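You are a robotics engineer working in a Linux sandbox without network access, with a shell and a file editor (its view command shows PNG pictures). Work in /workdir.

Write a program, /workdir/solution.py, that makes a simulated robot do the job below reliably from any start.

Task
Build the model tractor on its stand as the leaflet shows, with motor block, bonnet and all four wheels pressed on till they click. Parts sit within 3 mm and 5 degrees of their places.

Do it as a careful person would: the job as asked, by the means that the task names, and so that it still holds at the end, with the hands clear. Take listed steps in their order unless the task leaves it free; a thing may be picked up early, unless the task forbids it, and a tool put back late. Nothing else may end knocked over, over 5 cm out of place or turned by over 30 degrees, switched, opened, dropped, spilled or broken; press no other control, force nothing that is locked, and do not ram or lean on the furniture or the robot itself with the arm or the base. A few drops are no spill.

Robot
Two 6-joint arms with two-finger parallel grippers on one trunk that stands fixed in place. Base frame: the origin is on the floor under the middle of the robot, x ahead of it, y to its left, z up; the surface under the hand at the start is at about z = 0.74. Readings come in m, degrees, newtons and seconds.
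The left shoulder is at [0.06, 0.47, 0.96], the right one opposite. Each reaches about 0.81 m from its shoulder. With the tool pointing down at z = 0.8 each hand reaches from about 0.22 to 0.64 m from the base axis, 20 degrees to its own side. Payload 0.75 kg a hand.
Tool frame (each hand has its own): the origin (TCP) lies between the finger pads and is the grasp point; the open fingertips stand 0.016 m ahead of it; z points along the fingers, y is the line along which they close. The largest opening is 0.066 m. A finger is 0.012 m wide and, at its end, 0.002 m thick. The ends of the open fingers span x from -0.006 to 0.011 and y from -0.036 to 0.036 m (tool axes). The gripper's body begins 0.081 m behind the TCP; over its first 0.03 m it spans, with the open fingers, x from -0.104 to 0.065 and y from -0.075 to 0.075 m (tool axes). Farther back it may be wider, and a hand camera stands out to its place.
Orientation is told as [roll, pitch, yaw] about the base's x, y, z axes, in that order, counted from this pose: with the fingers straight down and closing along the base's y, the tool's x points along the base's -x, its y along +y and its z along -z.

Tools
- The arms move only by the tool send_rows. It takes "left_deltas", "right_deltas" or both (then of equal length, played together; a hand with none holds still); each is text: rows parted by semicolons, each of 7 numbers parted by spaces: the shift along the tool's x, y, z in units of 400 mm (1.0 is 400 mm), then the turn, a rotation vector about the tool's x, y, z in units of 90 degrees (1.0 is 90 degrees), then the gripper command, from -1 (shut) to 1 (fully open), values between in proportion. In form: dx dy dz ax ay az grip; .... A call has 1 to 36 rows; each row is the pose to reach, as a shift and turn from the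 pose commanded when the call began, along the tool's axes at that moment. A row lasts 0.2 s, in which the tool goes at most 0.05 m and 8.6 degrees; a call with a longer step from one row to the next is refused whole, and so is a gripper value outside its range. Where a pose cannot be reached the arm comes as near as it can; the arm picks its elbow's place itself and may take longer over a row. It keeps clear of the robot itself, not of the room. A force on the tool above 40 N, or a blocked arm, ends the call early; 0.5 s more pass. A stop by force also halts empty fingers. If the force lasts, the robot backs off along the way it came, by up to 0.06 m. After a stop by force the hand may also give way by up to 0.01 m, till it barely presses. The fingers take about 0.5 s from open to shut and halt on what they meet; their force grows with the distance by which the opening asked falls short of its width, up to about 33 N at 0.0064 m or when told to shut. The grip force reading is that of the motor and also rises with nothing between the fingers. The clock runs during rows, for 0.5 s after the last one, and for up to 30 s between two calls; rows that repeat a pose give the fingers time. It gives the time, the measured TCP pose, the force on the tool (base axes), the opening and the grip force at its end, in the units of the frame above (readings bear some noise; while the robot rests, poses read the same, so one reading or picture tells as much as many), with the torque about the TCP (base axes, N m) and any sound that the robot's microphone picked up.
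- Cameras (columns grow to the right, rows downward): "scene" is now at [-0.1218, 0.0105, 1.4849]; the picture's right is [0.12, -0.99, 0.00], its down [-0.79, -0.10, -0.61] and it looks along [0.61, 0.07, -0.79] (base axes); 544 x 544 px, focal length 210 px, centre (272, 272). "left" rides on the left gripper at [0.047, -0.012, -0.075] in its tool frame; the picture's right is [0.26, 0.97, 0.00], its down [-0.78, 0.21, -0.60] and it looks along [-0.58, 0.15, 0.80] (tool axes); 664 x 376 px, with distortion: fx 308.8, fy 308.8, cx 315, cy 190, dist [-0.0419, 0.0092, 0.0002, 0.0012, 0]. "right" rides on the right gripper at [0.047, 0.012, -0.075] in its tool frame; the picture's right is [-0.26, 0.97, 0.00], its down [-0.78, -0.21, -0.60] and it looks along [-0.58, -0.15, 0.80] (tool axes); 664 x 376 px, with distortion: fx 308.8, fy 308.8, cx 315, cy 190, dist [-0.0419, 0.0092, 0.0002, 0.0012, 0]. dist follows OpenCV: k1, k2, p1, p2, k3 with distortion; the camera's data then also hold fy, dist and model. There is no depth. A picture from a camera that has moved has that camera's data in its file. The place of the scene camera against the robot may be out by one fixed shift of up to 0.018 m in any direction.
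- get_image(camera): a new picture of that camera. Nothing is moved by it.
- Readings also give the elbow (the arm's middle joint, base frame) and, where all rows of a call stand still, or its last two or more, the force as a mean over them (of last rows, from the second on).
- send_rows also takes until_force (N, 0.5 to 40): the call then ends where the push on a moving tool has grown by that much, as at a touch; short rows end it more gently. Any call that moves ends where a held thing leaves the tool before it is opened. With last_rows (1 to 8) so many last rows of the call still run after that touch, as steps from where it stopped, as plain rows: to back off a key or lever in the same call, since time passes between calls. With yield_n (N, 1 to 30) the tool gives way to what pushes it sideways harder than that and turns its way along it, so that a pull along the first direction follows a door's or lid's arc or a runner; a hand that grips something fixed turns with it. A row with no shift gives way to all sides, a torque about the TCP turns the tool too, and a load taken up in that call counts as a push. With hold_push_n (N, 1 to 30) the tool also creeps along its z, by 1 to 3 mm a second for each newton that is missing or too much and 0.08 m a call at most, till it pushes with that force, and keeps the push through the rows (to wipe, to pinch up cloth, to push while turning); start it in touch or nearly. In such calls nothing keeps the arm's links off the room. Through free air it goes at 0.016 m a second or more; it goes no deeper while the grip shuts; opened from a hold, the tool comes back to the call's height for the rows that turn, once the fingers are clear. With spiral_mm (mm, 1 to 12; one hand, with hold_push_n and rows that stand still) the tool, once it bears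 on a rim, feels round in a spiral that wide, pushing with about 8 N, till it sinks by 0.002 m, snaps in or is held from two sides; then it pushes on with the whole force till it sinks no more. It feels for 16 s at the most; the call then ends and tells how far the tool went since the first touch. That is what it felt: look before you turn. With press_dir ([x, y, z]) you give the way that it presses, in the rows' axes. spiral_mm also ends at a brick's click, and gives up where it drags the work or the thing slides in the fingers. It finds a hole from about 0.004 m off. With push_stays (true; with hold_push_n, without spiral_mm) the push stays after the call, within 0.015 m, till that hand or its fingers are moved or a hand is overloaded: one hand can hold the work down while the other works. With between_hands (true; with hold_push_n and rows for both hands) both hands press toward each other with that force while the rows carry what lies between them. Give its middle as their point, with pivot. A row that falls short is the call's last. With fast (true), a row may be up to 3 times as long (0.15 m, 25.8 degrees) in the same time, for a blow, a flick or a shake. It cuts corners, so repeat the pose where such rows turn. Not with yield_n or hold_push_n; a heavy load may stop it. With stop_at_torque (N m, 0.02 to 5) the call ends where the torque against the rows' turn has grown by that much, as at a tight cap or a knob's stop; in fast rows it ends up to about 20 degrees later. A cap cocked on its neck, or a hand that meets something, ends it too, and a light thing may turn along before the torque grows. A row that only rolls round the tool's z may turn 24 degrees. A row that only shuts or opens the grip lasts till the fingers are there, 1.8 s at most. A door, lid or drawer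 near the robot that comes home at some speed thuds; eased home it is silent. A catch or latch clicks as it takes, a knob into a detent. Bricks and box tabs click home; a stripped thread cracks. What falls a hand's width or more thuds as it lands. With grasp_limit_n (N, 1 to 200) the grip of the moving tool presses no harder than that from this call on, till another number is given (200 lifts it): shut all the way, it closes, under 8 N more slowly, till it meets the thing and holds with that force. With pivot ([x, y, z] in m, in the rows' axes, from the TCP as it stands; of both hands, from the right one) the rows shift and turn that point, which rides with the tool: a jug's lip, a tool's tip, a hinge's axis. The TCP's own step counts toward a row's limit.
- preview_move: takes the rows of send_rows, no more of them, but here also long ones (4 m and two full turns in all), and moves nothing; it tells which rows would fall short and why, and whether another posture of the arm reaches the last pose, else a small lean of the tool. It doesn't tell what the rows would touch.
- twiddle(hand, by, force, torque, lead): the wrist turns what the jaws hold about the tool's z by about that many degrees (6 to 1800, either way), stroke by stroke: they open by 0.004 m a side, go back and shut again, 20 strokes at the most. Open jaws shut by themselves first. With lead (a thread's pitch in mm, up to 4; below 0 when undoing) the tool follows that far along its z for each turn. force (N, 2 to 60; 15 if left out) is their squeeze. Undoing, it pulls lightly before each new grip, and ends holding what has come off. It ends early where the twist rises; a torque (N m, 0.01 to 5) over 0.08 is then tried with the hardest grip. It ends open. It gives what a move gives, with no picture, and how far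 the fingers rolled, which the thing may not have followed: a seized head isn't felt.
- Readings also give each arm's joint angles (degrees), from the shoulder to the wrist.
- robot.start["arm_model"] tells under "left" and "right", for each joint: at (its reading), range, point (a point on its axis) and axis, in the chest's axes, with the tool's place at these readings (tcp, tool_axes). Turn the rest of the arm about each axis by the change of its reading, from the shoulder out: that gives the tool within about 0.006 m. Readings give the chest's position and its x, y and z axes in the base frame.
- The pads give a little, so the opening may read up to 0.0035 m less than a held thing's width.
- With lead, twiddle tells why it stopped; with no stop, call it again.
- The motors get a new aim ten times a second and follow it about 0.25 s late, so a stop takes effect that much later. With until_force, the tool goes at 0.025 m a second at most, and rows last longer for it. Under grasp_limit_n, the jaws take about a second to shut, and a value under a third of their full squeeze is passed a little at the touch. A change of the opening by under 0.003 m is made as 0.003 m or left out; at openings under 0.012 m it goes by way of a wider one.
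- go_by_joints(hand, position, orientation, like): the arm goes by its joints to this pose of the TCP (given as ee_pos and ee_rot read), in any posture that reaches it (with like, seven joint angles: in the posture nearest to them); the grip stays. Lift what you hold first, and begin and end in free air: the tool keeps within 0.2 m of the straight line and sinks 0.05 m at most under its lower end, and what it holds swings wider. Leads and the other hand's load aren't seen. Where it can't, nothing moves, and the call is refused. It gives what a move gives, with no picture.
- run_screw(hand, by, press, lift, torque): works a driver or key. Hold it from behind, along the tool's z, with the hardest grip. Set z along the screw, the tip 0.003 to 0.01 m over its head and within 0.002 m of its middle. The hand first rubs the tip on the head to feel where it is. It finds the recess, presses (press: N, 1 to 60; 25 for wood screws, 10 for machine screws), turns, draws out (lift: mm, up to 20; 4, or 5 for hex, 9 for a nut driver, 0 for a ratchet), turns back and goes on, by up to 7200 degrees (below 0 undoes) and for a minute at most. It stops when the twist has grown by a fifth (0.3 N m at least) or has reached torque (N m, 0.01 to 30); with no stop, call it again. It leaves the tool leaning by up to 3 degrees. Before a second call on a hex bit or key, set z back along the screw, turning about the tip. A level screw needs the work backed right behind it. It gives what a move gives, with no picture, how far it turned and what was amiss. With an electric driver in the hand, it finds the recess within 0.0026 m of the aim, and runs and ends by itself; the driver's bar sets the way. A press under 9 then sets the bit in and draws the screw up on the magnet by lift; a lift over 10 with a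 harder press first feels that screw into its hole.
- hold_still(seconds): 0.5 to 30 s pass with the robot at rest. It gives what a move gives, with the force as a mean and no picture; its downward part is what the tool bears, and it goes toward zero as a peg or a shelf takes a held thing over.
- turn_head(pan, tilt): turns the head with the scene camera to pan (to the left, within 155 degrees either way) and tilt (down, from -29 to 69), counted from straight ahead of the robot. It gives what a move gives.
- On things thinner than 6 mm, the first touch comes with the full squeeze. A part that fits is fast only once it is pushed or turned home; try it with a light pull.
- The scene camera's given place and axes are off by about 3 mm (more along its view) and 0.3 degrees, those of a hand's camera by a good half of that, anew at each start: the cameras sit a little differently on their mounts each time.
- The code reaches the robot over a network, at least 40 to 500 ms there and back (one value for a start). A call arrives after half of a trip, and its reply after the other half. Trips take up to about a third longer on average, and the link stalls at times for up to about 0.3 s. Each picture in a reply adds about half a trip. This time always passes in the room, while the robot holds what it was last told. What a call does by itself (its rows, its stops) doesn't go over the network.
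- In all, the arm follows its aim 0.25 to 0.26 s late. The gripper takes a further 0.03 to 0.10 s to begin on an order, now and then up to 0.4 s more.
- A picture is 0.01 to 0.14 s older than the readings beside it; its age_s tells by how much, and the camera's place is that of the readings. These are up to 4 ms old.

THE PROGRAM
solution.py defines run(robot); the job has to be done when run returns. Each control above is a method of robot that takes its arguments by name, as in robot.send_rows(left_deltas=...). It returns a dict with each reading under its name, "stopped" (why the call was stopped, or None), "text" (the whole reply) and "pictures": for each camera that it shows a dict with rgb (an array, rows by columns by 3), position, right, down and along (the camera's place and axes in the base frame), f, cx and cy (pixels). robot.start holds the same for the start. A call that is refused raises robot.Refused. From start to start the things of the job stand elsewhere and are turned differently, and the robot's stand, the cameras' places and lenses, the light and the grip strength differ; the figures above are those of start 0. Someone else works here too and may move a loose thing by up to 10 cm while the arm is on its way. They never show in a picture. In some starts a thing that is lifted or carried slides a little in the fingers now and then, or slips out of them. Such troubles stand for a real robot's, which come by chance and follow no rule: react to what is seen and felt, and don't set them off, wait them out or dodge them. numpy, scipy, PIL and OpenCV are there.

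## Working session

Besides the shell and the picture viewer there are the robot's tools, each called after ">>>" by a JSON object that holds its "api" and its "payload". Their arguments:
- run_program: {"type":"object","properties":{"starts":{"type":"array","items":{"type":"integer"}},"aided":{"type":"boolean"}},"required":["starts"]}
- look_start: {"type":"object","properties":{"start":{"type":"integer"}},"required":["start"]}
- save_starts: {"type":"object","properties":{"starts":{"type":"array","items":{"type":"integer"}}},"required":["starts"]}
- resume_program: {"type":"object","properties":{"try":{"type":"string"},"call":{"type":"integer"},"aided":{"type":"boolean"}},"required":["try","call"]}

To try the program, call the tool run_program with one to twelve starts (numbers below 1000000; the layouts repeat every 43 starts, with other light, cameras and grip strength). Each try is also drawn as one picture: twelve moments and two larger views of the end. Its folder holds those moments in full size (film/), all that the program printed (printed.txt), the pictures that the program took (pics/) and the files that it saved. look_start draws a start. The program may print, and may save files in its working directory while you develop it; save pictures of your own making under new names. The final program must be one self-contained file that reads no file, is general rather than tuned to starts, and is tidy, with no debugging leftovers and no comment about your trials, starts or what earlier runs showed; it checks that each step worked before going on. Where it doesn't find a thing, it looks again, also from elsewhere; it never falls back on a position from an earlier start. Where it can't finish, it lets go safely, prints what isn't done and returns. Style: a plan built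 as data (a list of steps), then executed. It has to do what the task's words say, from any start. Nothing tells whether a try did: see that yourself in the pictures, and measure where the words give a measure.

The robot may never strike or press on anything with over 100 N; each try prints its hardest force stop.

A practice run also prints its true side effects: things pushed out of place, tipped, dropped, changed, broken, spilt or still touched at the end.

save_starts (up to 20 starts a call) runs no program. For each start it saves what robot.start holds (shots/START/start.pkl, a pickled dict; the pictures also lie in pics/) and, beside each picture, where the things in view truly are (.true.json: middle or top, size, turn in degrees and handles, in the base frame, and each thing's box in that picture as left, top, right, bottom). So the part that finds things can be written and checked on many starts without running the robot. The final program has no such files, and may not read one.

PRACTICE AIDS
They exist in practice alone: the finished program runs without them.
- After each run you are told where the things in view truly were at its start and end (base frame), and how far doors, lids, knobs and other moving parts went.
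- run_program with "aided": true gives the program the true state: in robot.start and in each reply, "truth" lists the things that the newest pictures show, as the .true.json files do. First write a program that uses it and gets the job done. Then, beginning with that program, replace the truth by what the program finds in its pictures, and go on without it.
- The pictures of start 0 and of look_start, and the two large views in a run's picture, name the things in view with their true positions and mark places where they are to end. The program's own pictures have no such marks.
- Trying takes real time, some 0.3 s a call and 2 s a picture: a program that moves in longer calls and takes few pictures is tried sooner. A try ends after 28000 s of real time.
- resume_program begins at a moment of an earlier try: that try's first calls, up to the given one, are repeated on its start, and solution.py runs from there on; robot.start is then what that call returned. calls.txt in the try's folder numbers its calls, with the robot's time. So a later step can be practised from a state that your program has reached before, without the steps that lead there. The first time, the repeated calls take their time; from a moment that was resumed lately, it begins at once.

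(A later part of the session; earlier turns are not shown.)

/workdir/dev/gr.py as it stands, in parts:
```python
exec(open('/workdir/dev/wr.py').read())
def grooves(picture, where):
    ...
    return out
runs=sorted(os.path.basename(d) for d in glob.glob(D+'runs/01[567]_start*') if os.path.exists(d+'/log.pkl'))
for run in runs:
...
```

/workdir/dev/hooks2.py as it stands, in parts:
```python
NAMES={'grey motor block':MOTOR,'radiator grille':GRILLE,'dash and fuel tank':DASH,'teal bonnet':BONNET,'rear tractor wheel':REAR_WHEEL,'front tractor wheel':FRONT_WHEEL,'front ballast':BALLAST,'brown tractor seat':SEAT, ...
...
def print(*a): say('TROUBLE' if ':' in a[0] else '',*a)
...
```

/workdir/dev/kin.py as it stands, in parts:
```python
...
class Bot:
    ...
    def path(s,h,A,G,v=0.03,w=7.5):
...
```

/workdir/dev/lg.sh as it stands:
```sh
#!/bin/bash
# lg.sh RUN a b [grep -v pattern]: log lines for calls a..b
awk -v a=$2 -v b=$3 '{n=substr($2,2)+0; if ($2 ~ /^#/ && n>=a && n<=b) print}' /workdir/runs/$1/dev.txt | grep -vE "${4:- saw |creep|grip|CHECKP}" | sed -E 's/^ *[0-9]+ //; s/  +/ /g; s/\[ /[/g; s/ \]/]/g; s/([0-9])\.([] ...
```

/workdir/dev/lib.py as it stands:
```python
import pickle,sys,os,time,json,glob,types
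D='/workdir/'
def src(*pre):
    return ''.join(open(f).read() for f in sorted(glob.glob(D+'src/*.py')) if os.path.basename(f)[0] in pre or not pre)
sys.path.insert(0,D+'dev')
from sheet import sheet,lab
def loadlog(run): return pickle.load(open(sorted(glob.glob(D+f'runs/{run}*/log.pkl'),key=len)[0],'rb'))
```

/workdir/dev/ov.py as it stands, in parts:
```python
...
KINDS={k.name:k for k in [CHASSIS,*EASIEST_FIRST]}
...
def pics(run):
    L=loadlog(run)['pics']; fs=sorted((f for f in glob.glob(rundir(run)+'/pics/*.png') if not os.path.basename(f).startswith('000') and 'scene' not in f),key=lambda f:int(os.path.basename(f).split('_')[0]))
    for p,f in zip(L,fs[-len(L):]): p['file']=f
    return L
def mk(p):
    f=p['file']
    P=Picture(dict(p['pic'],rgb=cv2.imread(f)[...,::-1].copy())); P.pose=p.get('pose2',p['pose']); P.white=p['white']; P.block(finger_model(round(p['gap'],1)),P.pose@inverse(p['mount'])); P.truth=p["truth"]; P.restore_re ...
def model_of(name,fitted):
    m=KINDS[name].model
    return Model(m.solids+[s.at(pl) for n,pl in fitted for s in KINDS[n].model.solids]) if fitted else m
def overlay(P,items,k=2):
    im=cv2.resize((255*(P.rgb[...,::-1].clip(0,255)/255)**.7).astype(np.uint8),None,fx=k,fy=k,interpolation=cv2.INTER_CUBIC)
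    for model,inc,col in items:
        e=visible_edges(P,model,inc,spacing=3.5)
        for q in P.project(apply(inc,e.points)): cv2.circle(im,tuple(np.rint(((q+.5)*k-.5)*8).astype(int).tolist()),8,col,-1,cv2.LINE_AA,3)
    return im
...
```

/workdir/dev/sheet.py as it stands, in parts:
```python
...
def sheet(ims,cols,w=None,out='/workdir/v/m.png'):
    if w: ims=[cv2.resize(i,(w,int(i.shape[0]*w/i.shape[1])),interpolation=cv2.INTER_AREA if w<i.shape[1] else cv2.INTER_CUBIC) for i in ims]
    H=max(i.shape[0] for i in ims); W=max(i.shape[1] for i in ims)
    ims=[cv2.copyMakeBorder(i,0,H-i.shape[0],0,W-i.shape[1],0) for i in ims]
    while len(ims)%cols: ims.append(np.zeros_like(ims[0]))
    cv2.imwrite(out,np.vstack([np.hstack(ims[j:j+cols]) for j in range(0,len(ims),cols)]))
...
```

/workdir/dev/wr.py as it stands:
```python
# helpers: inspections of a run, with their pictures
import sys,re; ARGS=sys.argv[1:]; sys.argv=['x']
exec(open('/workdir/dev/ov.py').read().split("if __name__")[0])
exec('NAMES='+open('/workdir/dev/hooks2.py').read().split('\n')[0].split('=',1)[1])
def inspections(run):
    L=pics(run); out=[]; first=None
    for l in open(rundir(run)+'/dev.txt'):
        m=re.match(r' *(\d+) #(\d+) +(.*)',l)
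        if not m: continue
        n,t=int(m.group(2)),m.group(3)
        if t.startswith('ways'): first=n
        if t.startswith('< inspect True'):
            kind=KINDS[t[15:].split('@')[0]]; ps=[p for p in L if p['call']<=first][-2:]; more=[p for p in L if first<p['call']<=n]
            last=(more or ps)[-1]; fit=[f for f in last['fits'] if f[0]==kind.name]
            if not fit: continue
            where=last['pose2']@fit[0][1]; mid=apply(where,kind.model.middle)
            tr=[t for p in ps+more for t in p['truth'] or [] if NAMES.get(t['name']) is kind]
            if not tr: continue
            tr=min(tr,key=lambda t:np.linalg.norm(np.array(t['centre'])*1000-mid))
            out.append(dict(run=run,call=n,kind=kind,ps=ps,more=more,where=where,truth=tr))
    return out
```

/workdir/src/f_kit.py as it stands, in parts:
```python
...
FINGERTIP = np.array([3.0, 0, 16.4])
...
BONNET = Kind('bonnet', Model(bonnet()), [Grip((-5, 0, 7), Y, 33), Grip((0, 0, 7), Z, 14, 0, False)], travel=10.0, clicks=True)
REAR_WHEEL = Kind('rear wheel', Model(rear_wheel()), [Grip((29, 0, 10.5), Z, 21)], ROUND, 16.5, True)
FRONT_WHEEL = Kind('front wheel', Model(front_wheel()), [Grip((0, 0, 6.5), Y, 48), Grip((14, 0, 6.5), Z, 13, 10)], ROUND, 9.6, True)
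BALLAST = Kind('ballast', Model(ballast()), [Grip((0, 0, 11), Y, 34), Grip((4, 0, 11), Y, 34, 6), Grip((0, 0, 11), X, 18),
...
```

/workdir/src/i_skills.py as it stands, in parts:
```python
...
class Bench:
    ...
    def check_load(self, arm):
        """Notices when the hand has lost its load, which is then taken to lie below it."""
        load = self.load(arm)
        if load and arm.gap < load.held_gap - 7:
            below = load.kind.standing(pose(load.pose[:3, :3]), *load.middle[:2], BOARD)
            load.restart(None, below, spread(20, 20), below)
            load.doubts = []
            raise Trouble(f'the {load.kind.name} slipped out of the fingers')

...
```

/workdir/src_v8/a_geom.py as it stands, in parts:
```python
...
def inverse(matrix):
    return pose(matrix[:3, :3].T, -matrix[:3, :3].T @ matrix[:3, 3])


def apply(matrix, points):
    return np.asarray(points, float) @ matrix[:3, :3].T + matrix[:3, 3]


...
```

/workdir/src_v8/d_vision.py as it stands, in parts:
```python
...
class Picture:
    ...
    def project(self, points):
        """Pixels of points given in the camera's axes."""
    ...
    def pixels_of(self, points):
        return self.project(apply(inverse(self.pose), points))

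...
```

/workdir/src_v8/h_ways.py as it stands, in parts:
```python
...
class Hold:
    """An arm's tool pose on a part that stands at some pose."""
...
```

```bash
cd /workdir; export OMP_NUM_THREADS=1; cat > /tmp/t3.py <<'E'
import sys,re
exec(open('/workdir/dev/wr.py').read())
import collections
res=collections.defaultdict(list)
for d in sorted(glob.glob(D+'runs/01[5679]_start*')):
    run=os.path.basename(d)
    if not os.path.exists(d+'/log.pkl'): continue
    lines=open(d+'/dev.txt').read().split('\n'); L=None
    plan=None
    for i,l in enumerate(lines):
        m=re.search(r'#(\d+) < pick Hold.*inpart z\[(.*?)\].* p\[(.*?)\]',l)
        if m: plan=(m.group(2),m.group(3))
        m=re.search(r'#(\d+) < pick +([a-z ]+)@\[(.*?)\]',l)
        if m and m.group(2)!='chassis':
            c=int(m.group(1)); name=m.group(2)
            L=L or loadlog(run)['pics']
            ps=[p for p in L if c<p['call']<=c+2 and any(t[0]==name for t in p.get('tried',[]))]
            tip=None
            if ps:
                t=[t for t in ps[0]['tried'] if t[0]==name][0]; tool=inverse(ps[0]['mount']@t[2]); tip=apply(tool,FINGERTIP).round(1)
            # outcome
            out='ok'
            for l2 in lines[i+1:]:
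                if 'left the tool' in l2 or 'slipped out' in l2: out='SLIP+%d'%(int(l2.split('#')[1].split()[0])-c); break
                if re.search(r' grip [1-9]',l2) and name not in('rear wheel','front wheel') or '< sits' in l2 or '< put' in l2 or '=====' in l2: break
            res[name].append((run,c,m.group(3),plan,tip,out))
for n,r in res.items(): print(n,len(r),'slips',[(x[0][2:].replace('_start','/'),x[1],x[5]) for x in r if x[5]!='ok'])
for x in res['bonnet']: print(*x)
E
python3 /tmp/t3.py | sed -E 's/ +/ /g'
```

```text
motor block 119 slips [('5/38', 108, 'SLIP+3'), ('6/19', 107, 'SLIP+3'), ('7/82', 87, 'SLIP+1'), ('7/82', 126, 'SLIP+3')]
grille 41 slips [('5/38', 154, 'SLIP+1')]
dash 47 slips [('7/61', 209, 'SLIP+3')]
bonnet 52 slips [('5/26', 233, 'SLIP+1'), ('5/26', 322, 'SLIP+3'), ('5/28', 240, 'SLIP+3'), ('6/7', 274, 'SLIP+10'), ('9/108', 242, 'SLIP+1'), ('9/108', 262, 'SLIP+1'), ('9/108', 302, 'SLIP+1'), ('9/98', 217, 'SLIP+3'), ('9/98', 250, 'SLIP+1'), ('9/98', 270, 'SLIP+1'), ('9/98', 290, 'SLIP+1'), ('9/98', 310, 'SLIP+3')]
rear wheel 87 slips [('5/38', 424, 'SLIP+91'), ('5/38', 510, 'SLIP+5')]
front wheel 77 slips [('5/28', 518, 'SLIP+1'), ('7/49', 415, 'SLIP+20')]
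ballast 51 slips []
seat 33 slips []
mudguard 69 slips [('7/44', 543, 'SLIP+1'), ('7/44', 558, 'SLIP+3'), ('7/44', 850, 'SLIP+50'), ('9/112', 655, 'SLIP+9'), ('9/123', 581, 'SLIP+1'), ('9/94', 655, 'SLIP+10')]
roll bar 22 slips []
steering wheel 24 slips []
air cleaner 21 slips []
exhaust 14 slips []
015_start0 195 520. -305. 761. ('-0. -0. -1.', '-8. 0. 23.') [-6.1 0.4 5.3] ok
015_start12 224 603. -241. 758. ('-0.5 0. -0.9', ' 1. 0. 23.') [-5.6 0.3 7.5] ok
015_start12 248 309. -399. 753. (' 0.3 -0. -1. ', '-12. -0. 22.') [-4.4 0.2 7. ] ok
015_start19 210 548. -263. 763. ('-0. 0. -1.', '-2. -0. 18.') [-4. -0. 3.5] ok
015_start26 233 495. -296. 761. (' 0. 0. -1.', '-2. -0. 23.') None SLIP+1
015_start26 253 487. -298. 761. (' 0. -0. -1.', '-8. 0. 23.') [-6.5 0.2 6. ] ok
015_start26 322 432. -233. 761. (' 0. 0. -1.', '-2. 0. 23.') [-7.5 0.1 7.3] SLIP+3
015_start28 240 519. -226. 761. (' 0. -0. -1.', '-2. 0. 23.') [-4.7 0.1 6.8] SLIP+3
015_start28 273 506. -202. 762. (' 0. 0. -1.', '-8. -0. 23.') [-6.8 -0.1 6.5] ok
015_start28 338 435. -193. 760. (' 0. 0. -1.', '-2. 0. 23.') [-4.4 0.2 4.9] ok
015_start3 214 598. -246. 761. (' 0.3 -0. -1. ', '-12. 0. 22.') [-6.4 0. 6.5] ok
015_start38 261 520. -256. 761. ('-0.3 -0. -1. ', '-4. -0. 24.') [-3. 0.2 8.1] ok
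015_start5 225 598. -295. 761. (' 0. 0. -1.', '-2. 0. 23.') [-5.8 -0.1 7.3] ok
015_start9 208 622. -276. 761. ('-0.3 0. -1. ', '-4. -0. 24.') [-1.7 0.3 4.2] ok
016_start19 233 545. -264. 762. (' 0. 0. -1.', '-8. -0. 18.') [-5. 0.2 -0.3] ok
016_start5 265 599. -294. 761. ('-0. 0. -1.', '-2. -0. 23.') [-5.3 -0.1 5. ] ok
016_start7 274 658. -315. 751. (' 0. -0.2 -1. ', '-2. 3. 23.') [-6.1 -0.5 5.2] SLIP+10
016_start7 297 325. 6. 848. (' 0. -0. -1.', '-2. 0. 18.') [-6.3 0.1 0.2] ok
017_start44 254 601. -259. 761. ('-0. -0. -1.', '-8. 0. 23.') [-5.4 -0.1 5.6] ok
017_start49 249 552. -292. 759. (' 0.3 0. -1. ', '-5. -0. 19.') [-5. -0. 1.1] ok
017_start53 215 661. -269. 758. (' 0.5 -0. -0.9', '-11. -0. 23.') [-3.9 -0.2 6.4] ok
017_start54 244 621. -304. 760. ('-0.5 -0. -0.9', '-2. -0. 18.') [-8.8 0.2 6. ] ok
017_start56 234 561. -257. 757. ('-0.3 -0. -1. ', ' 2. 0. 22.') [-4.8 -0.3 3.7] ok
017_start56 258 438. -239. 760. (' 0. -0. -1.', '-8. 0. 23.') [-7.6 0.2 6.7] ok
017_start58 226 585. -274. 757. ('-0.3 0. -1. ', ' 2. -0. 22.') [-1.8 -0. 2.7] ok
017_start58 250 498. -223. 760. (' 0. 0. -1.', '-2. 0. 23.') [-6.5 -0.2 4.3] ok
017_start60 278 666. -330. 754. (' 0.3 0. -1. ', '-5. 0. 19.') [-3.4 -0. 1.8] ok
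017_start60 351 561. -300. 761. (' 0. 0. -1.', '-8. 0. 23.') [-6.1 0.1 6.1] ok
017_start61 255 536. -268. 760. (' 0.3 -0.2 -0.9', '-12. 3. 22.') [-4.5 0.1 5.9] ok
017_start64 376 580. -355. 760. ('-0. 0. -1.', '-2. -0. 23.') [-6.6 -0.1 6.5] ok
017_start67 242 520. -225. 760. (' 0.3 0. -1. ', '-6. -0. 24.') [-4.8 -0. 6.7] ok
017_start73 497 619. -315. 757. (' 0.3 0. -1. ', '-12. -0. 22.') [-5. 0. 6.3] ok
017_start82 293 530. -221. 761. (' 0. 0. -1.', '-2. 0. 23.') [-3.2 -0. 6.6] ok
019_start100 216 556. -294. 761. ('-0.7 0.2 -0.7', ' 4. -3. 20.') [-4.4 0.7 8.5] ok
019_start100 241 550. 7. 781. ('-0.5 -0.9 0. ', '11. 13. 7.') [ 0.3 -1.3 6.6] ok
019_start100 262 399. 268. 790. ('-0.7 0. -0.7', ' 4. -0. 21.') [-3.4 -0.2 6.2] ok
019_start100 286 480. 286. 760. (' 0. 0. -1.', '-8. 0. 23.') [-3.6 -0.1 5.7] ok
019_start108 242 607. -263. 757. ('-0. 0.2 -1. ', '-8. -3. 23.') None SLIP+1
019_start108 262 621. -258. 755. (' 0. 0.2 -1. ', '-2. -3. 23.') None SLIP+1
019_start108 302 646. -248. 752. ('-0. 0.2 -1. ', '-2. -3. 23.') None SLIP+1
019_start112 211 493. -295. 761. ('-0. 0. -1.', '-2. -0. 23.') [-3.8 -0. 5.7] ok
019_start119 264 653. -347. 761. ('-0.3 0. -1. ', ' 2. -0. 22.') [-7.5 0. 8.2] ok
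019_start121 239 592. -227. 761. ('-0.3 0. -1. ', '-4. 0. 24.') [-3.2 0.2 6.1] ok
019_start123 219 617. -268. 757. ('-0.5 -0. -0.9', '-2. 0. 18.') [-9.7 0.3 2.8] ok
019_start91 288 605. -292. 761. ('-0.5 -0. -0.9', ' 1. 0. 23.') [-3. 0.2 7. ] ok
019_start94 258 663. -215. 758. ('-0.7 0. -0.7', ' 4. 0. 21.') [-4.6 0.2 7. ] ok
019_start94 283 430. -400. 752. (' 0. -0. -1.', '-2. 0. 23.') [-4.7 0. 6.6] ok
019_start98 217 605. -244. 758. ('-0.3 0. -1. ', ' 2. 0. 22.') [-6.7 0. 9.1] SLIP+3
019_start98 250 340. -503. 751. (' 0. -0. -1.', '-2. 0. 23.') None SLIP+1
019_start98 270 349. -495. 752. (' 0. -0. -1.', '-2. 0. 23.') None SLIP+1
019_start98 290 348. -497. 752. (' 0. -0. -1.', '-2. 0. 23.') None SLIP+1
019_start98 310 353. -492. 751. ('-0. -0. -1.', '-2. 0. 23.') [-5.6 -0.3 7.6] SLIP+3
```

```bash
cd /workdir; export OMP_NUM_THREADS=1; python3 dev/ov.py 019_start98 '[213,219,246,266,286,306]' 3 520; cp v/m.png v/m1.png;  python3 dev/ov.py 019_start108 '[238,258,278]' 3 520; python3 -c "
import cv2,numpy as np
cv2.imwrite('/workdir/v/m.png',np.vstack([cv2.imread('/workdir/v/m1.png'),cv2.imread('/workdir/v/m.png')]))"
```

```text
(no output)
```

View /workdir/v/m.png

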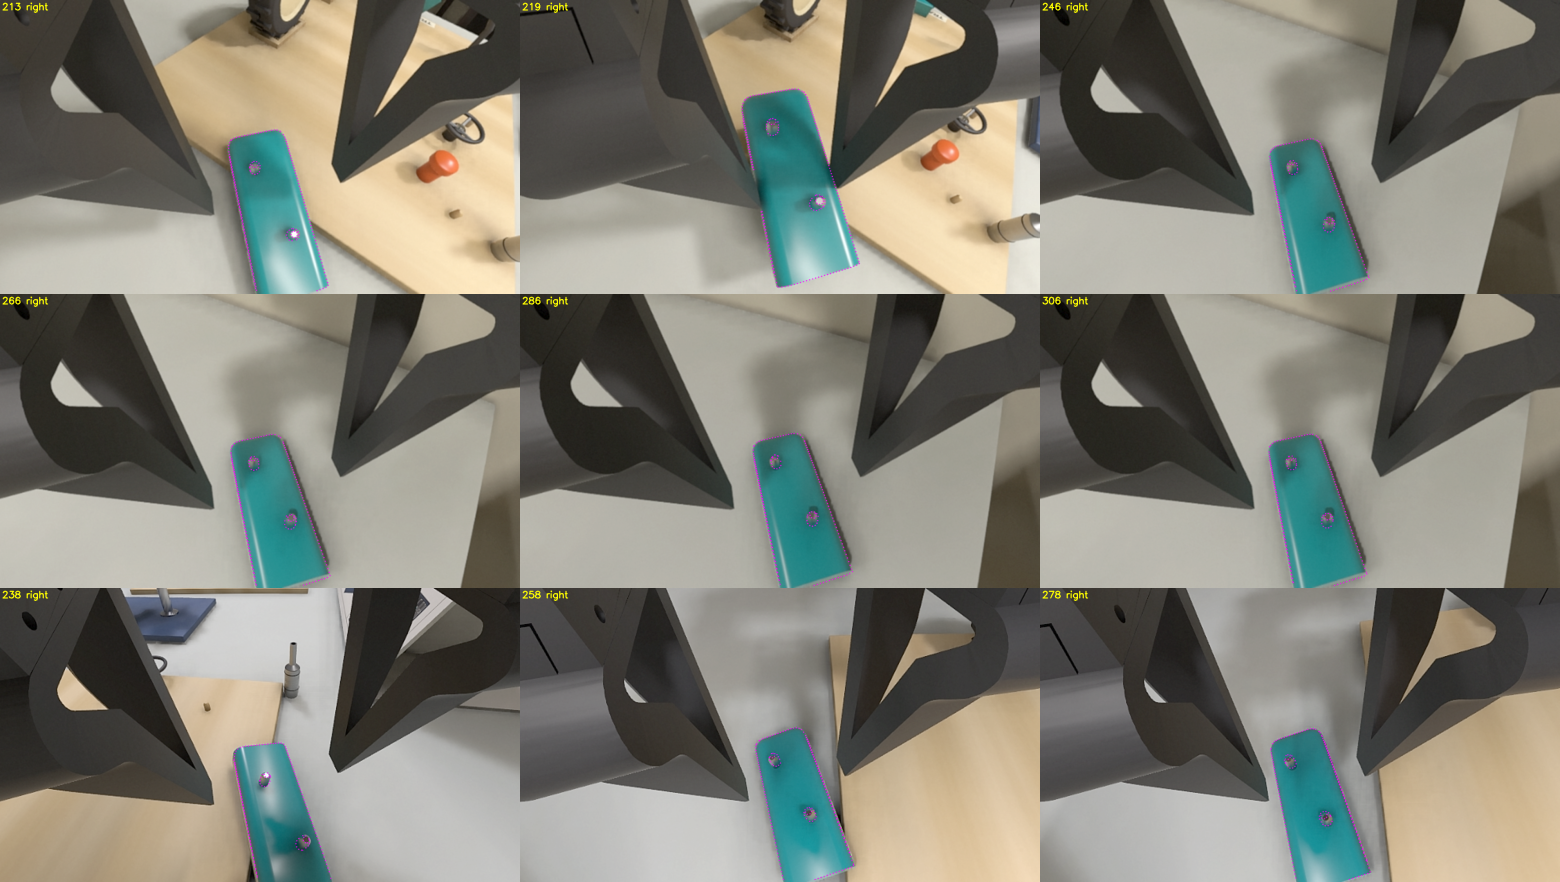

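```bash
cd /workdir; grep -n "=====" runs/019_start94/dev.txt | tail -3; dev/lg.sh 019_start94 788 860 'CHECKP|creep| chassis 0' 250 | head -40; echo; grep -E "sightings exhaust|inspect.*exhaust" runs/019_start94/dev.txt | sed -E 's/ +/ /g' | cut -c1-200 | head -40
```

```text
717:1778 #737 ===== 18 fit the air cleaner
755:1843 #770 ===== 19 fit the exhaust
866:2748 #1091 ===== 20 check the whole tractor
#791 ways 508/0.25 289/0.20
#791 < inspect False exhaust@[734 -75 754] tilt94 yaw-175 TRUE[-60 -44 -8] tilt90 yaw0
#795 ways 504/0.24 299/0.22
#795 < inspect False exhaust@[725 -15 751] tilt91 yaw11 TRUE[-51 -104 -5] tilt90 yaw0
#811 grip 66.0 gap 65.8 0.2
#826 < sightings exhaust [406 -75 741] 970/0.36 [321 -83 743] 992/0.34 [737 -122 761] 1264/0.38
#826 < survey
#826 < sightings exhaust [406 -75 741] 970/0.36 [321 -83 743] 992/0.34 [737 -122 761] 1264/0.38
#831 ways 885/0.20 601/0.17
#831 < inspect False exhaust@[406 -75 741] tilt88 yaw-92 TRUE[268 -44 5] tilt90 yaw0
#835 ways 1007/0.27 563/0.27
#835 < inspect False exhaust@[321 -83 743] tilt78 yaw93 TRUE[353 -36 3] tilt90 yaw0
#839 ways 780/0.21 636/0.20
#839 < inspect False exhaust@[737 -122 761] tilt131 yaw-114 TRUE[-63 3 -15] tilt90 yaw0
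#839 < sightings exhaust [668 -128 752] 1084/0.44 [623 434 769] 884/0.26 [374 290 744] 756/0.30
#843 ways 898/0.35 315/0.27
#843 < inspect False exhaust@[668 -128 752] tilt97 yaw95 TRUE[6 9 -6] tilt90 yaw0
#848 ways 779/0.17 506/0.15
#848 < inspect False exhaust@[623 434 769] tilt25 yaw29 TRUE[51 -553 -23] tilt90 yaw0
#852 ways 533/0.34 314/0.27
#852 < inspect False exhaust@[374 290 744] tilt110 yaw165 TRUE[300 -409 2] tilt90 yaw0
#852 TROUBLE fit the exhaust: the exhaust is not to be seen
#855 < refind_chassis

 86 #57 < sightings exhaust [ 746. -120. 756.] 1157/0.38 [371. 289. 752.] 891/0.39 [ 669. -128. 754.] 850/0.40 cpu18.3
1856 #775 < inspect False exhaust@[ 746. -120. 756.] tilt115 yaw-104 TRUE[-72. 1. -10.] tilt90 yaw0 cpu5.1
1868 #783 < sightings exhaust [ 670. -128. 748.] 915/0.35 [734. -75. 754.] 532/0.33 [725. -15. 751.] 413/0.29 cpu5.9
1880 #787 < inspect False exhaust@[ 670. -128. 748.] tilt92 yaw93 TRUE[ 4. 9. -2.] tilt90 yaw0 cpu3.7
1889 #791 < inspect False exhaust@[734. -75. 754.] tilt94 yaw-175 TRUE[-60. -44. -8.] tilt90 yaw0 cpu3.3
1897 #795 < inspect False exhaust@[725. -15. 751.] tilt91 yaw11 TRUE[ -51. -104. -5.] tilt90 yaw0 cpu3.8
1940 #826 < sightings exhaust [406. -75. 741.] 970/0.36 [321. -83. 743.] 992/0.34 [ 737. -122. 761.] 1264/0.38 cpu15.5
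1940 #826 < sightings exhaust [406. -75. 741.] 970/0.36 [321. -83. 743.] 992/0.34 [ 737. -122. 761.] 1264/0.38 cpu17.2
1978 #831 < inspect False exhaust@[406. -75. 741.] tilt88 yaw-92 TRUE[268. -44. 5.] tilt90 yaw0 cpu4.4
1986 #835 < inspect False exhaust@[321. -83. 743.] tilt78 yaw93 TRUE[353. -36. 3.] tilt90 yaw0 cpu3.6
1999 #839 < inspect False exhaust@[ 737. -122. 761.] tilt131 yaw-114 TRUE[-63. 3. -15.] tilt90 yaw0 cpu4.7
1999 #839 < sightings exhaust [ 668. -128. 752.] 1084/0.44 [623. 434. 769.] 884/0.26 [374. 290. 744.] 756/0.30 cpu17.6
2028 #843 < inspect False exhaust@[ 668. -128. 752.] tilt97 yaw95 TRUE[ 6. 9. -6.] tilt90 yaw0 cpu4.0
2042 #848 < inspect False exhaust@[623. 434. 769.] tilt25 yaw29 TRUE[ 51. -553. -23.] tilt90 yaw0 cpu4.1
2052 #852 < inspect False exhaust@[374. 290. 744.] tilt110 yaw165 TRUE[ 300. -409. 2.] tilt90 yaw0 cpu3.8
2101 #884 < sightings exhaust [ 351. -333. 741.] 607/0.33 [409. -75. 740.] 998/0.34 [736. 203. 753.] 473/0.34 cpu18.5
2101 #884 < sightings exhaust [ 351. -333. 741.] 607/0.33 [409. -75. 740.] 998/0.34 [736. 203. 753.] 473/0.34 cpu16.6
2140 #889 < inspect False exhaust@[ 351. -333. 741.] tilt92 yaw-173 TRUE[323. 214. 5.] tilt90 yaw0 cpu4.3
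2152 #893 < inspect False exhaust@[409. -75. 740.] tilt92 yaw-96 TRUE[265. -44. 6.] tilt90 yaw0 cpu4.5
2166 #898 < inspect False exhaust@[736. 203. 753.] tilt48 yaw-12 TRUE[ -62. -322. -7.] tilt90 yaw0 cpu4.1
2166 #898 < sightings exhaust [ 611. -358. 751.] 549/0.26 [ 348. -213. 749.] 563/0.25 [322. -80. 740.] 880/0.31 cpu20.1
2200 #903 < inspect False exhaust@[ 611. -358. 751.] tilt93 yaw-96 TRUE[ 63. 239. -5.] tilt90 yaw0 cpu4.7
2212 #907 < inspect False exhaust@[ 348. -213. 749.] tilt104 yaw-15 TRUE[326. 94. -3.] tilt90 yaw0 cpu4.7
2224 #911 < inspect False exhaust@[322. -80. 740.] tilt87 yaw100 TRUE[352. -39. 6.] tilt90 yaw0 cpu4.2
2269 #942 < sightings exhaust [374. 285. 743.] 993/0.41 [ 669. -128. 752.] 1108/0.44 [ 738. -122. 760.] 1247/0.39 cpu18.8
2269 #942 < sightings exhaust [374. 285. 743.] 993/0.41 [ 669. -128. 752.] 1108/0.44 [ 738. -122. 760.] 1247/0.39 cpu20.5
2306 #946 < inspect False exhaust@[374. 285. 743.] tilt101 yaw173 TRUE[ 300. -404. 3.] tilt90 yaw0 cpu4.2
2320 #951 < inspect False exhaust@[ 669. -128. 752.] tilt98 yaw95 TRUE[ 5. 9. -6.] tilt90 yaw0 cpu4.4
2331 #955 < inspect False exhaust@[ 738. -122. 760.] tilt131 yaw-111 TRUE[-64. 3. -14.] tilt90 yaw0 cpu4.3
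2331 #955 < sightings exhaust [374. 285. 743.] 993/0.41 [735. 203. 754.] 514/0.35 [ 351. -333. 741.] 562/0.32 cpu19.5
2365 #960 < inspect False exhaust@[374. 285. 743.] tilt101 yaw173 TRUE[ 300. -404. 3.] tilt90 yaw0 cpu4.9
2376 #964 < inspect False exhaust@[735. 203. 754.] tilt50 yaw-18 TRUE[ -61. -322. -8.] tilt90 yaw0 cpu4.1
2391 #969 < inspect False exhaust@[ 351. -333. 741.] tilt90 yaw-172 TRUE[323. 214. 5.] tilt90 yaw0 cpu5.2
2438 #1000 < sightings exhaust [322. -82. 743.] 1032/0.38 [409. -75. 741.] 1047/0.34 [ 351. -214. 748.] 561/0.27 cpu17.2
2438 #1000 < sightings exhaust [322. -82. 743.] 1032/0.38 [409. -75. 741.] 1047/0.34 [ 351. -214. 748.] 561/0.27 cpu14.6
2478 #1005 < inspect False exhaust@[322. -82. 743.] tilt74 yaw91 TRUE[352. -37. 3.] tilt90 yaw0 cpu3.8
2489 #1009 < inspect False exhaust@[409. -75. 741.] tilt98 yaw-106 TRUE[265. -44. 5.] tilt90 yaw0 cpu5.4
2500 #1013 < inspect False exhaust@[ 351. -214. 748.] tilt86 yaw-172 TRUE[323. 95. -2.] tilt90 yaw0 cpu5.6
2500 #1013 < sightings exhaust [ 611. -358. 751.] 551/0.25 [620. 436. 775.] 680/0.19 [ 738. -122. 760.] 1220/0.39 cpu22.7
2534 #1017 < inspect False exhaust@[ 611. -358. 751.] tilt96 yaw-98 TRUE[ 63. 239. -5.] tilt90 yaw0 cpu4.1
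```

```bash
cd /workdir; grep -n "=====" runs/019_start112/dev.txt | tail -2; dev/lg.sh 019_start112 790 925 'CHECKP|creep| chassis 0|ways|grip' 230 | head -70
```

```text
784:1965 #774 ===== 19 fit the exhaust
951:3003 #1133 ===== 20 check the whole tractor
#790 saw r exhaust 0.22 68 [-0.1 0.1 0.2] [0.2 0.2 0]
#790 f.watch True [-0.7 -1.5 31.5] r[0.2 0.1 -0.2] F [8 8 -2] 
#795 f.push 5 [0.6 -0.1 8.9] r[-0.2 0.1 -0.3] F [-4 -4 8] 
#795 f.land True [0.6 -0.1 8.9] r[-0.2 0.1 -0.3] F [-4 -4 8] 
#796 f.push 5 2.0 [2.5 -1.2 2.6] r[-0.8 -0.3 -0.5] F [1 1 5] 
#796 f.engage True [2.5 -1.2 2.6] r[-0.8 -0.3 -0.5] F [1 1 5] 
#797 f.push 4 0.0 [2.5 -1 2.4] r[-0.8 -0.3 -0.6] F [-4 -4 7] 
#799 saw r exhaust 0.2 61 [3.3 -2.7 -0.6] [-2.1 0.2 -0.2]
#799 f.watch True [5.7 -5.3 1.7] r[-3 -0.2 -1] F [-4 -4 3] 
#799 f.slide_on False [5.7 -5.3 1.7] r[-3 -0.2 -1] F [-4 -4 3] 
#801 saw r exhaust 0.24 64 [0.1 -0.1 -0.4] [0 0.1 0.3]
#801 f.watch True [6 -5.6 30.2] r[-2.9 -0.2 -0.9] F [5 6 -2] 
#803 NOT SEEN left exhaust
#804 f.witness False [5.5 -4.5 32.8] r[-2.6 0.1 -1] F [3 4 -2] 
#809 f.push 5 [-1.9 -2.4 5.2] r[-0.6 0.2 0.1] F [-1 -0 2] 
#813 f.push 5 [0.9 -1.3 2.3] r[-0.1 0.1 0.2] F [-2 -2 3] 
#813 f.land True [0.9 -1.3 2.3] r[-0.1 0.1 0.2] F [-2 -2 3] 
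#813 f.engage True [0.9 -1.3 2.3] r[-0.1 0.1 0.2] F [-2 -2 3] 
#814 f.push 4 0.0 [0.6 -0.9 0.8] r[-0.1 0.1 0.2] F [2 4 6] 
#816 saw r exhaust 0.23 51 [-2.1 1.7 -3.1] [0.9 3.3 -0.3]
#816 f.watch True [-3.4 0.9 -3.9] r[1 3.5 0.2] F [2 2 4] 
#816 f.slide_on True [-3.4 0.9 -3.9] r[1 3.5 0.2] F [2 2 4] 
#819 NOT SEEN right exhaust
#822 NOT SEEN right exhaust
#825 NOT SEEN left exhaust
#828 NOT SEEN right exhaust
#828 < sits False exhaust@[390 -59 874] tilt0 yaw-75 TRUE[6 9 0] tilt0 yaw132
#828 TROUBLE fit the exhaust: the exhaust does not sit on its place
#830 < refind_chassis
#834 < inspect False exhaust@[390 -59 874] tilt0 yaw-75 TRUE[6 9 0] tilt0 yaw132
#842 < sightings exhaust [353 -118 748] 389/0.28 [297 78 774] 478/0.20 [352 -113 748] 338/0.26
#846 < inspect False exhaust@[353 -118 748] tilt92 yaw-97 TRUE[43 68 126] tilt0 yaw132
#851 < inspect False exhaust@[297 78 774] tilt85 yaw-91 TRUE[99 -128 100] tilt0 yaw132
#856 < inspect False exhaust@[352 -113 748] tilt102 yaw-91 TRUE[44 63 126] tilt0 yaw132
#885 < sightings exhaust [630 -148 750] 997/0.34 [623 -150 756] 934/0.33 [343 105 750] 703/0.30
#885 < survey
#885 < sightings exhaust [630 -148 750] 997/0.34 [623 -150 756] 934/0.33 [343 105 750] 703/0.30
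#890 < inspect False exhaust@[630 -148 750] tilt125 yaw-102 TRUE[-234 98 124] tilt0 yaw132
#894 < inspect False exhaust@[623 -150 756] tilt120 yaw-104 TRUE[-227 100 118] tilt0 yaw132
#899 < inspect False exhaust@[343 105 750] tilt92 yaw90 TRUE[53 -155 124] tilt0 yaw132
#899 < sightings exhaust [269 -405 754] 675/0.30 [385 105 750] 584/0.31 [251 246 746] 593/0.28
#904 < inspect False exhaust@[269 -405 754] tilt107 yaw-101 TRUE[127 355 120] tilt0 yaw132
#909 < inspect False exhaust@[385 105 750] tilt94 yaw-95 TRUE[11 -155 124] tilt0 yaw132
#913 saw l exhaust 0.28 94 [0.1 0 0] [0.1 -0 0]
#913 < inspect True exhaust@[254 235 752] tilt118 yaw-11 TRUE[142 -285 122] tilt0 yaw132
#913 < pick Hold(179 left w12 tcp[262 232 773] z[-0.37 0.11 -0.92] x[-0.3 -0.9 0] inpart z[0.9 0 0.5] y[0 1 0] p[-20 -0 12])
#915 saw l exhaust 0.21 86 [-0.3 -1.6 5.2] [-4.2 -5.7 -0.1]
#921 TROUBLE fit the exhaust: the fingers did not close on the exhaust as they should
#924 < refind_chassis
```

```bash
cd /workdir; export OMP_NUM_THREADS=1; cat > /tmp/t4.py <<'E'
import sys
exec(open('/workdir/dev/wr.py').read())
def crops(run,calls,name,half=60,k=4,pt=None):
    L={p['call']:p for p in pics(run)}; out=[]
    for c in calls:
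        if c not in L: continue
        p=L[c]; P=mk(p); tr=[t for t in p.get('tried',[]) if t[0]==name]
        ts=[np.array(t['centre'])*1000 for t in p['truth'] or [] if NAMES.get(t['name']) is KINDS[name]]
        centre=P.project(apply(tr[0][2],KINDS[name].model.middle)) if tr else P.pixels_of(ts[0] if pt is None else np.array(pt))
        items=[(model_of(n,f),after,((0,255,0) if n=='chassis' else (255,0,255)) if r else (0,0,255)) for n,before,after,r,f in p.get('tried',[])]
        for it in ([],items) if items else ([],):
            im=overlay(P,it,k); im=cv2.getRectSubPix(im,(2*half*k,2*half*k),tuple((centre*k).tolist()))
            out.append(lab(im[::-1,::-1].copy(),f'{run[9:]} {c} {p["cam"]}'))
    return out
if __name__=='__main__':
    ims=crops('019_start112',[790,799,816,819,822,825,828],'exhaust')+crops('019_start94',[785,787,841,843],'exhaust',pt=(674,-119,746))
    sheet(ims,6,260)
E
python3 /tmp/t4.py; sed -n '/^def exhaust/,/^$/p' src/c1_models.py
```

```text
def exhaust():
    return [lathe((0, 0, 0), Z, [(0, 6.1), (27.4, 6.1), (30.9, 2.5)], 'pipe', 16),
            lathe((0, 0, 0), Z, [(30.9, 2.5), (47.6, 2.5)], 'pipe'), socket(0, 0)]
```

View /workdir/v/m.png

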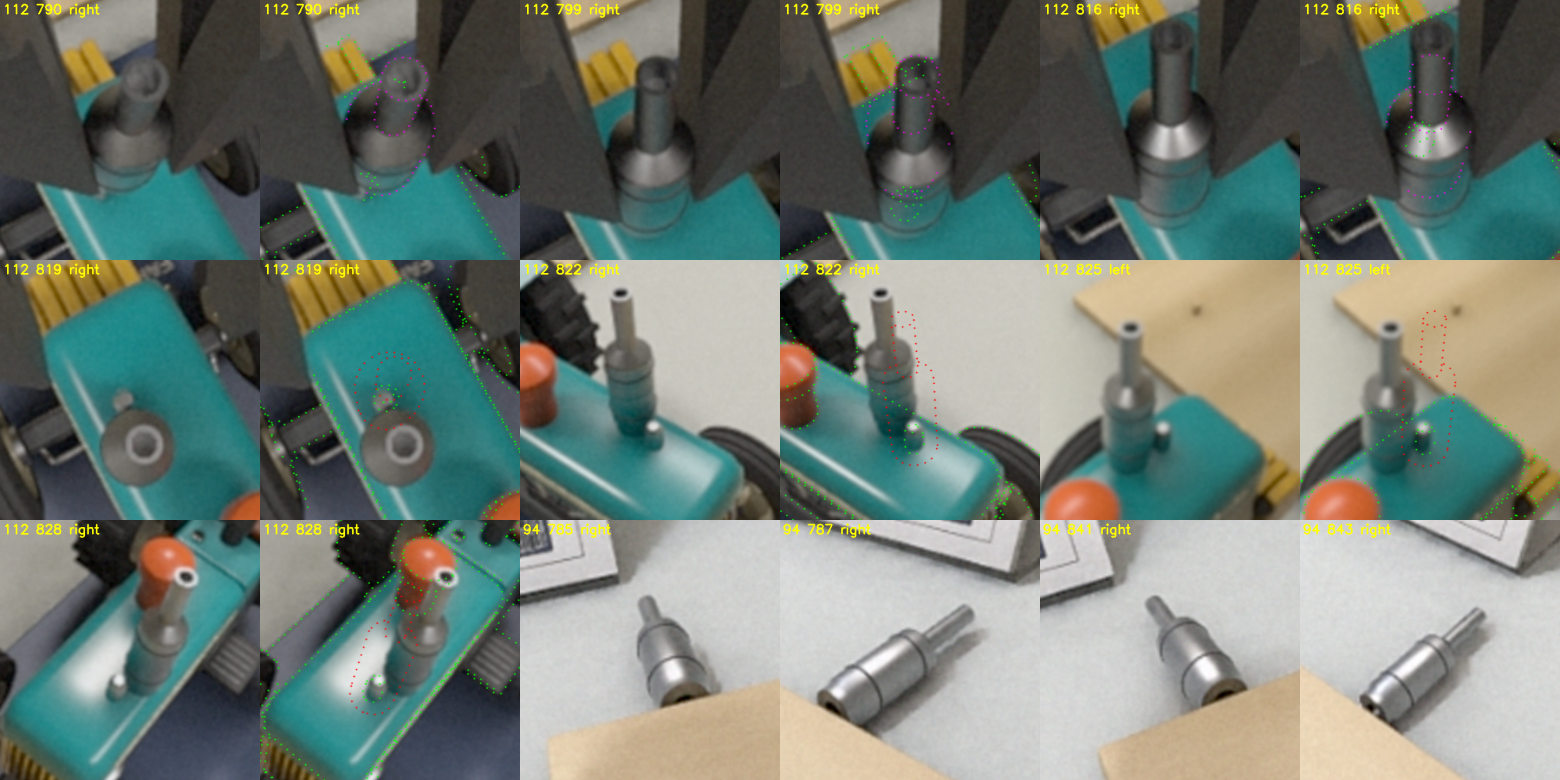

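```bash
cd /workdir; grep -E "=====" runs/019_start91/dev.txt | sed -n 13,17p; dev/lg.sh 019_start91 575 740 'CHECKP|creep| saw |ways|grip|sightings' 200 | head -90
```

```text
1466 #524 ===== 12 fit the ballast
1552 #553 ===== 13 fit the seat
1614 #580 ===== 14 fit the left mudguard
2634 #921 ===== 15 fit the right mudguard
#575 f.push 4 0.0 [1.7 -0.7 0.1] r[-0.5 -0.7 0.5] F [-3 5 2] 
#577 f.watch True [0.9 -0.1 0.3] r[-0.5 -1.1 0.6] F [-5 8 -0] 
#577 f.slide_on True [0.9 -0.1 0.3] r[-0.5 -1.1 0.6] F [-5 8 -0] 
#580 < sits True seat@[430 -10 836] tilt0 yaw-178 TRUE[-4 -3 1] tilt0 yaw-178
#580 ===== 14 fit the left mudguard
#586 < inspect True mudguard@[532 -141 755] tilt36 yaw180 TRUE[-3 -1 0] tilt37 yaw-180
#586 < pick Hold(100 right w18 tcp[535 -163 774] z[0.01 0.59 -0.81] x[-1 0 -0] inpart z[-0 -0 -1] y[0 -1 -0] p[-3 16 46])
#592 < pick mudguard@[531 -139 755] tilt36 yaw-180
#594 FITTING mudguard right z [0 0 -1] x [-1 -0 -0]
#596 f.watch True [0 -3.3 34.7] r[-3.3 0.2 0.2] F [-2 -2 3] 
#599 f.land False [-9.7 3.3 26.6] r[-0.8 1.2 -0.6] F [7 6 19] 
#599 f.engage False [-9.7 3.3 26.6] r[-0.8 1.2 -0.6] F [7 6 19] 
#601 f.watch True [-6.1 4.1 27.7] r[1.4 -7.4 -1.5] F [-6 -6 1] 
#605 f.witness True [-6.2 4 27.5] r[1.5 -7.2 -1.3] F [-4 -5 1] 
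#610 f.push 5 [-2.2 1.4 12.6] r[-0 0.3 -0.1] F [-9 -12 11] 
#614 f.push 5 [-1.9 1.8 12.1] r[-0.1 0.2 -0.2] F [-6 -11 10] 
#618 f.push 5 [-1.4 2.2 11.7] r[-0.3 0.2 -0.1] F [3 0 15] 
#618 f.land True [-1.4 2.2 11.7] r[-0.3 0.2 -0.1] F [3 0 15] 
#619 f.push 5 2.0 [-0.9 2.3 11.4] r[-0.6 0.2 -0] F [-1 -5 12] 
#620 >> the right tool went since the first touch: [-0.0072, -0.0004, -0.0011] | stopped in row 10 (right hand): it sank and bears again, or is held from two sides; the commanded pose is now the measu
#621 feel_round went [-8.3 -0.7 -0.8] press [-0.29 -0.33 -0.9] dt 16
#621 f.engage False [7.4 2.7 10.6] r[-0.5 -0.7 0.7] F [3 3 6] 
#623 f.watch True [12.6 -5.8 28] r[-1.7 0.1 1.8] F [2 2 -5] 
#627 f.witness True [12.8 -6.6 32.3] r[-2 0.3 1.9] F [4 4 -2] 
#632 f.push 5 [-2.8 2.7 11.5] r[-0.1 0.5 0] F [-1 -1 15] 
#636 f.push 5 [-2.6 2.4 11.5] r[-0.1 0.2 0] F [1 -1 12] 
#640 f.push 5 [-2.2 2.6 11.5] r[-0.1 0.4 -0.1] F [4 4 14] 
#640 f.land True [-2.2 2.6 11.5] r[-0.1 0.4 -0.1] F [4 4 14] 
#641 f.push 5 2.0 [-1.7 2.7 11.2] r[-0.2 0.6 -0.2] F [4 2 15] 
#641 f.engage False [-1.7 2.7 11.2] r[-0.2 0.6 -0.2] F [4 2 15] 
#643 f.watch True [7.3 0.1 28.9] r[0.4 -9 -0.1] F [1 2 -5] 
#646 f.witness True [7.2 -1.2 31.7] r[0 -8.4 0.4] F [6 8 -2] 
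#650 >> heard: pop
#651 f.push 5 [-6.5 3.7 8.5] r[-0.4 0.4 -0.9] F [1 4 15] 
#655 f.push 5 [-3.9 3.1 8.6] r[-0.1 0.7 0.1] F [2 1 11] 
#659 f.push 5 [-3.2 2.7 8.9] r[-0.2 0.5 -0.3] F [2 2 16] 
#659 f.land True [-3.2 2.7 8.9] r[-0.2 0.5 -0.3] F [2 2 16] 
#660 f.push 5 2.0 [-4.5 2.9 8.2] r[-0.4 0.7 -0.6] F [2 -1 17] 
#660 f.engage False [-4.5 2.9 8.2] r[-0.4 0.7 -0.6] F [2 -1 17] 
#661 < stop Hold(149 right w18 tcp[400 -290 791] z[-0.16 -0.24 -0.96] x[0.5 0.8 -0.3] inpart z[-0.3 0 -1] y[-0 -1 -0] p[0 16 42])
#668 < put mudguard@[406 -294 768] tilt0 yaw60
#668 TROUBLE fit the left mudguard: the mudguard does not go on
#671 < refind_chassis
#673 NOT SEEN right seat
#676 NOT SEEN left seat
#679 NOT SEEN right seat
#679 < sits False seat@[430 -10 837] tilt0 yaw-178 TRUE[9 -19 -1] tilt65 yaw164
#683 < inspect False seat@[430 -10 837] tilt0 yaw-178 TRUE[9 -19 -1] tilt65 yaw164
#695 < inspect False seat@[482 -9 762] tilt1 yaw-36 TRUE[-43 -20 74] tilt65 yaw164
#724 < survey
#728 < inspect False seat@[465 344 750] tilt43 yaw-82 TRUE[-26 -373 86] tilt65 yaw164
#733 < inspect False seat@[368 -171 758] tilt65 yaw-87 TRUE[71 142 78] tilt65 yaw164
#738 < inspect False seat@[465 344 750] tilt54 yaw-82 TRUE[-26 -373 86] tilt65 yaw164
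#738 TROUBLE fit the left mudguard: the seat is not to be seen
```

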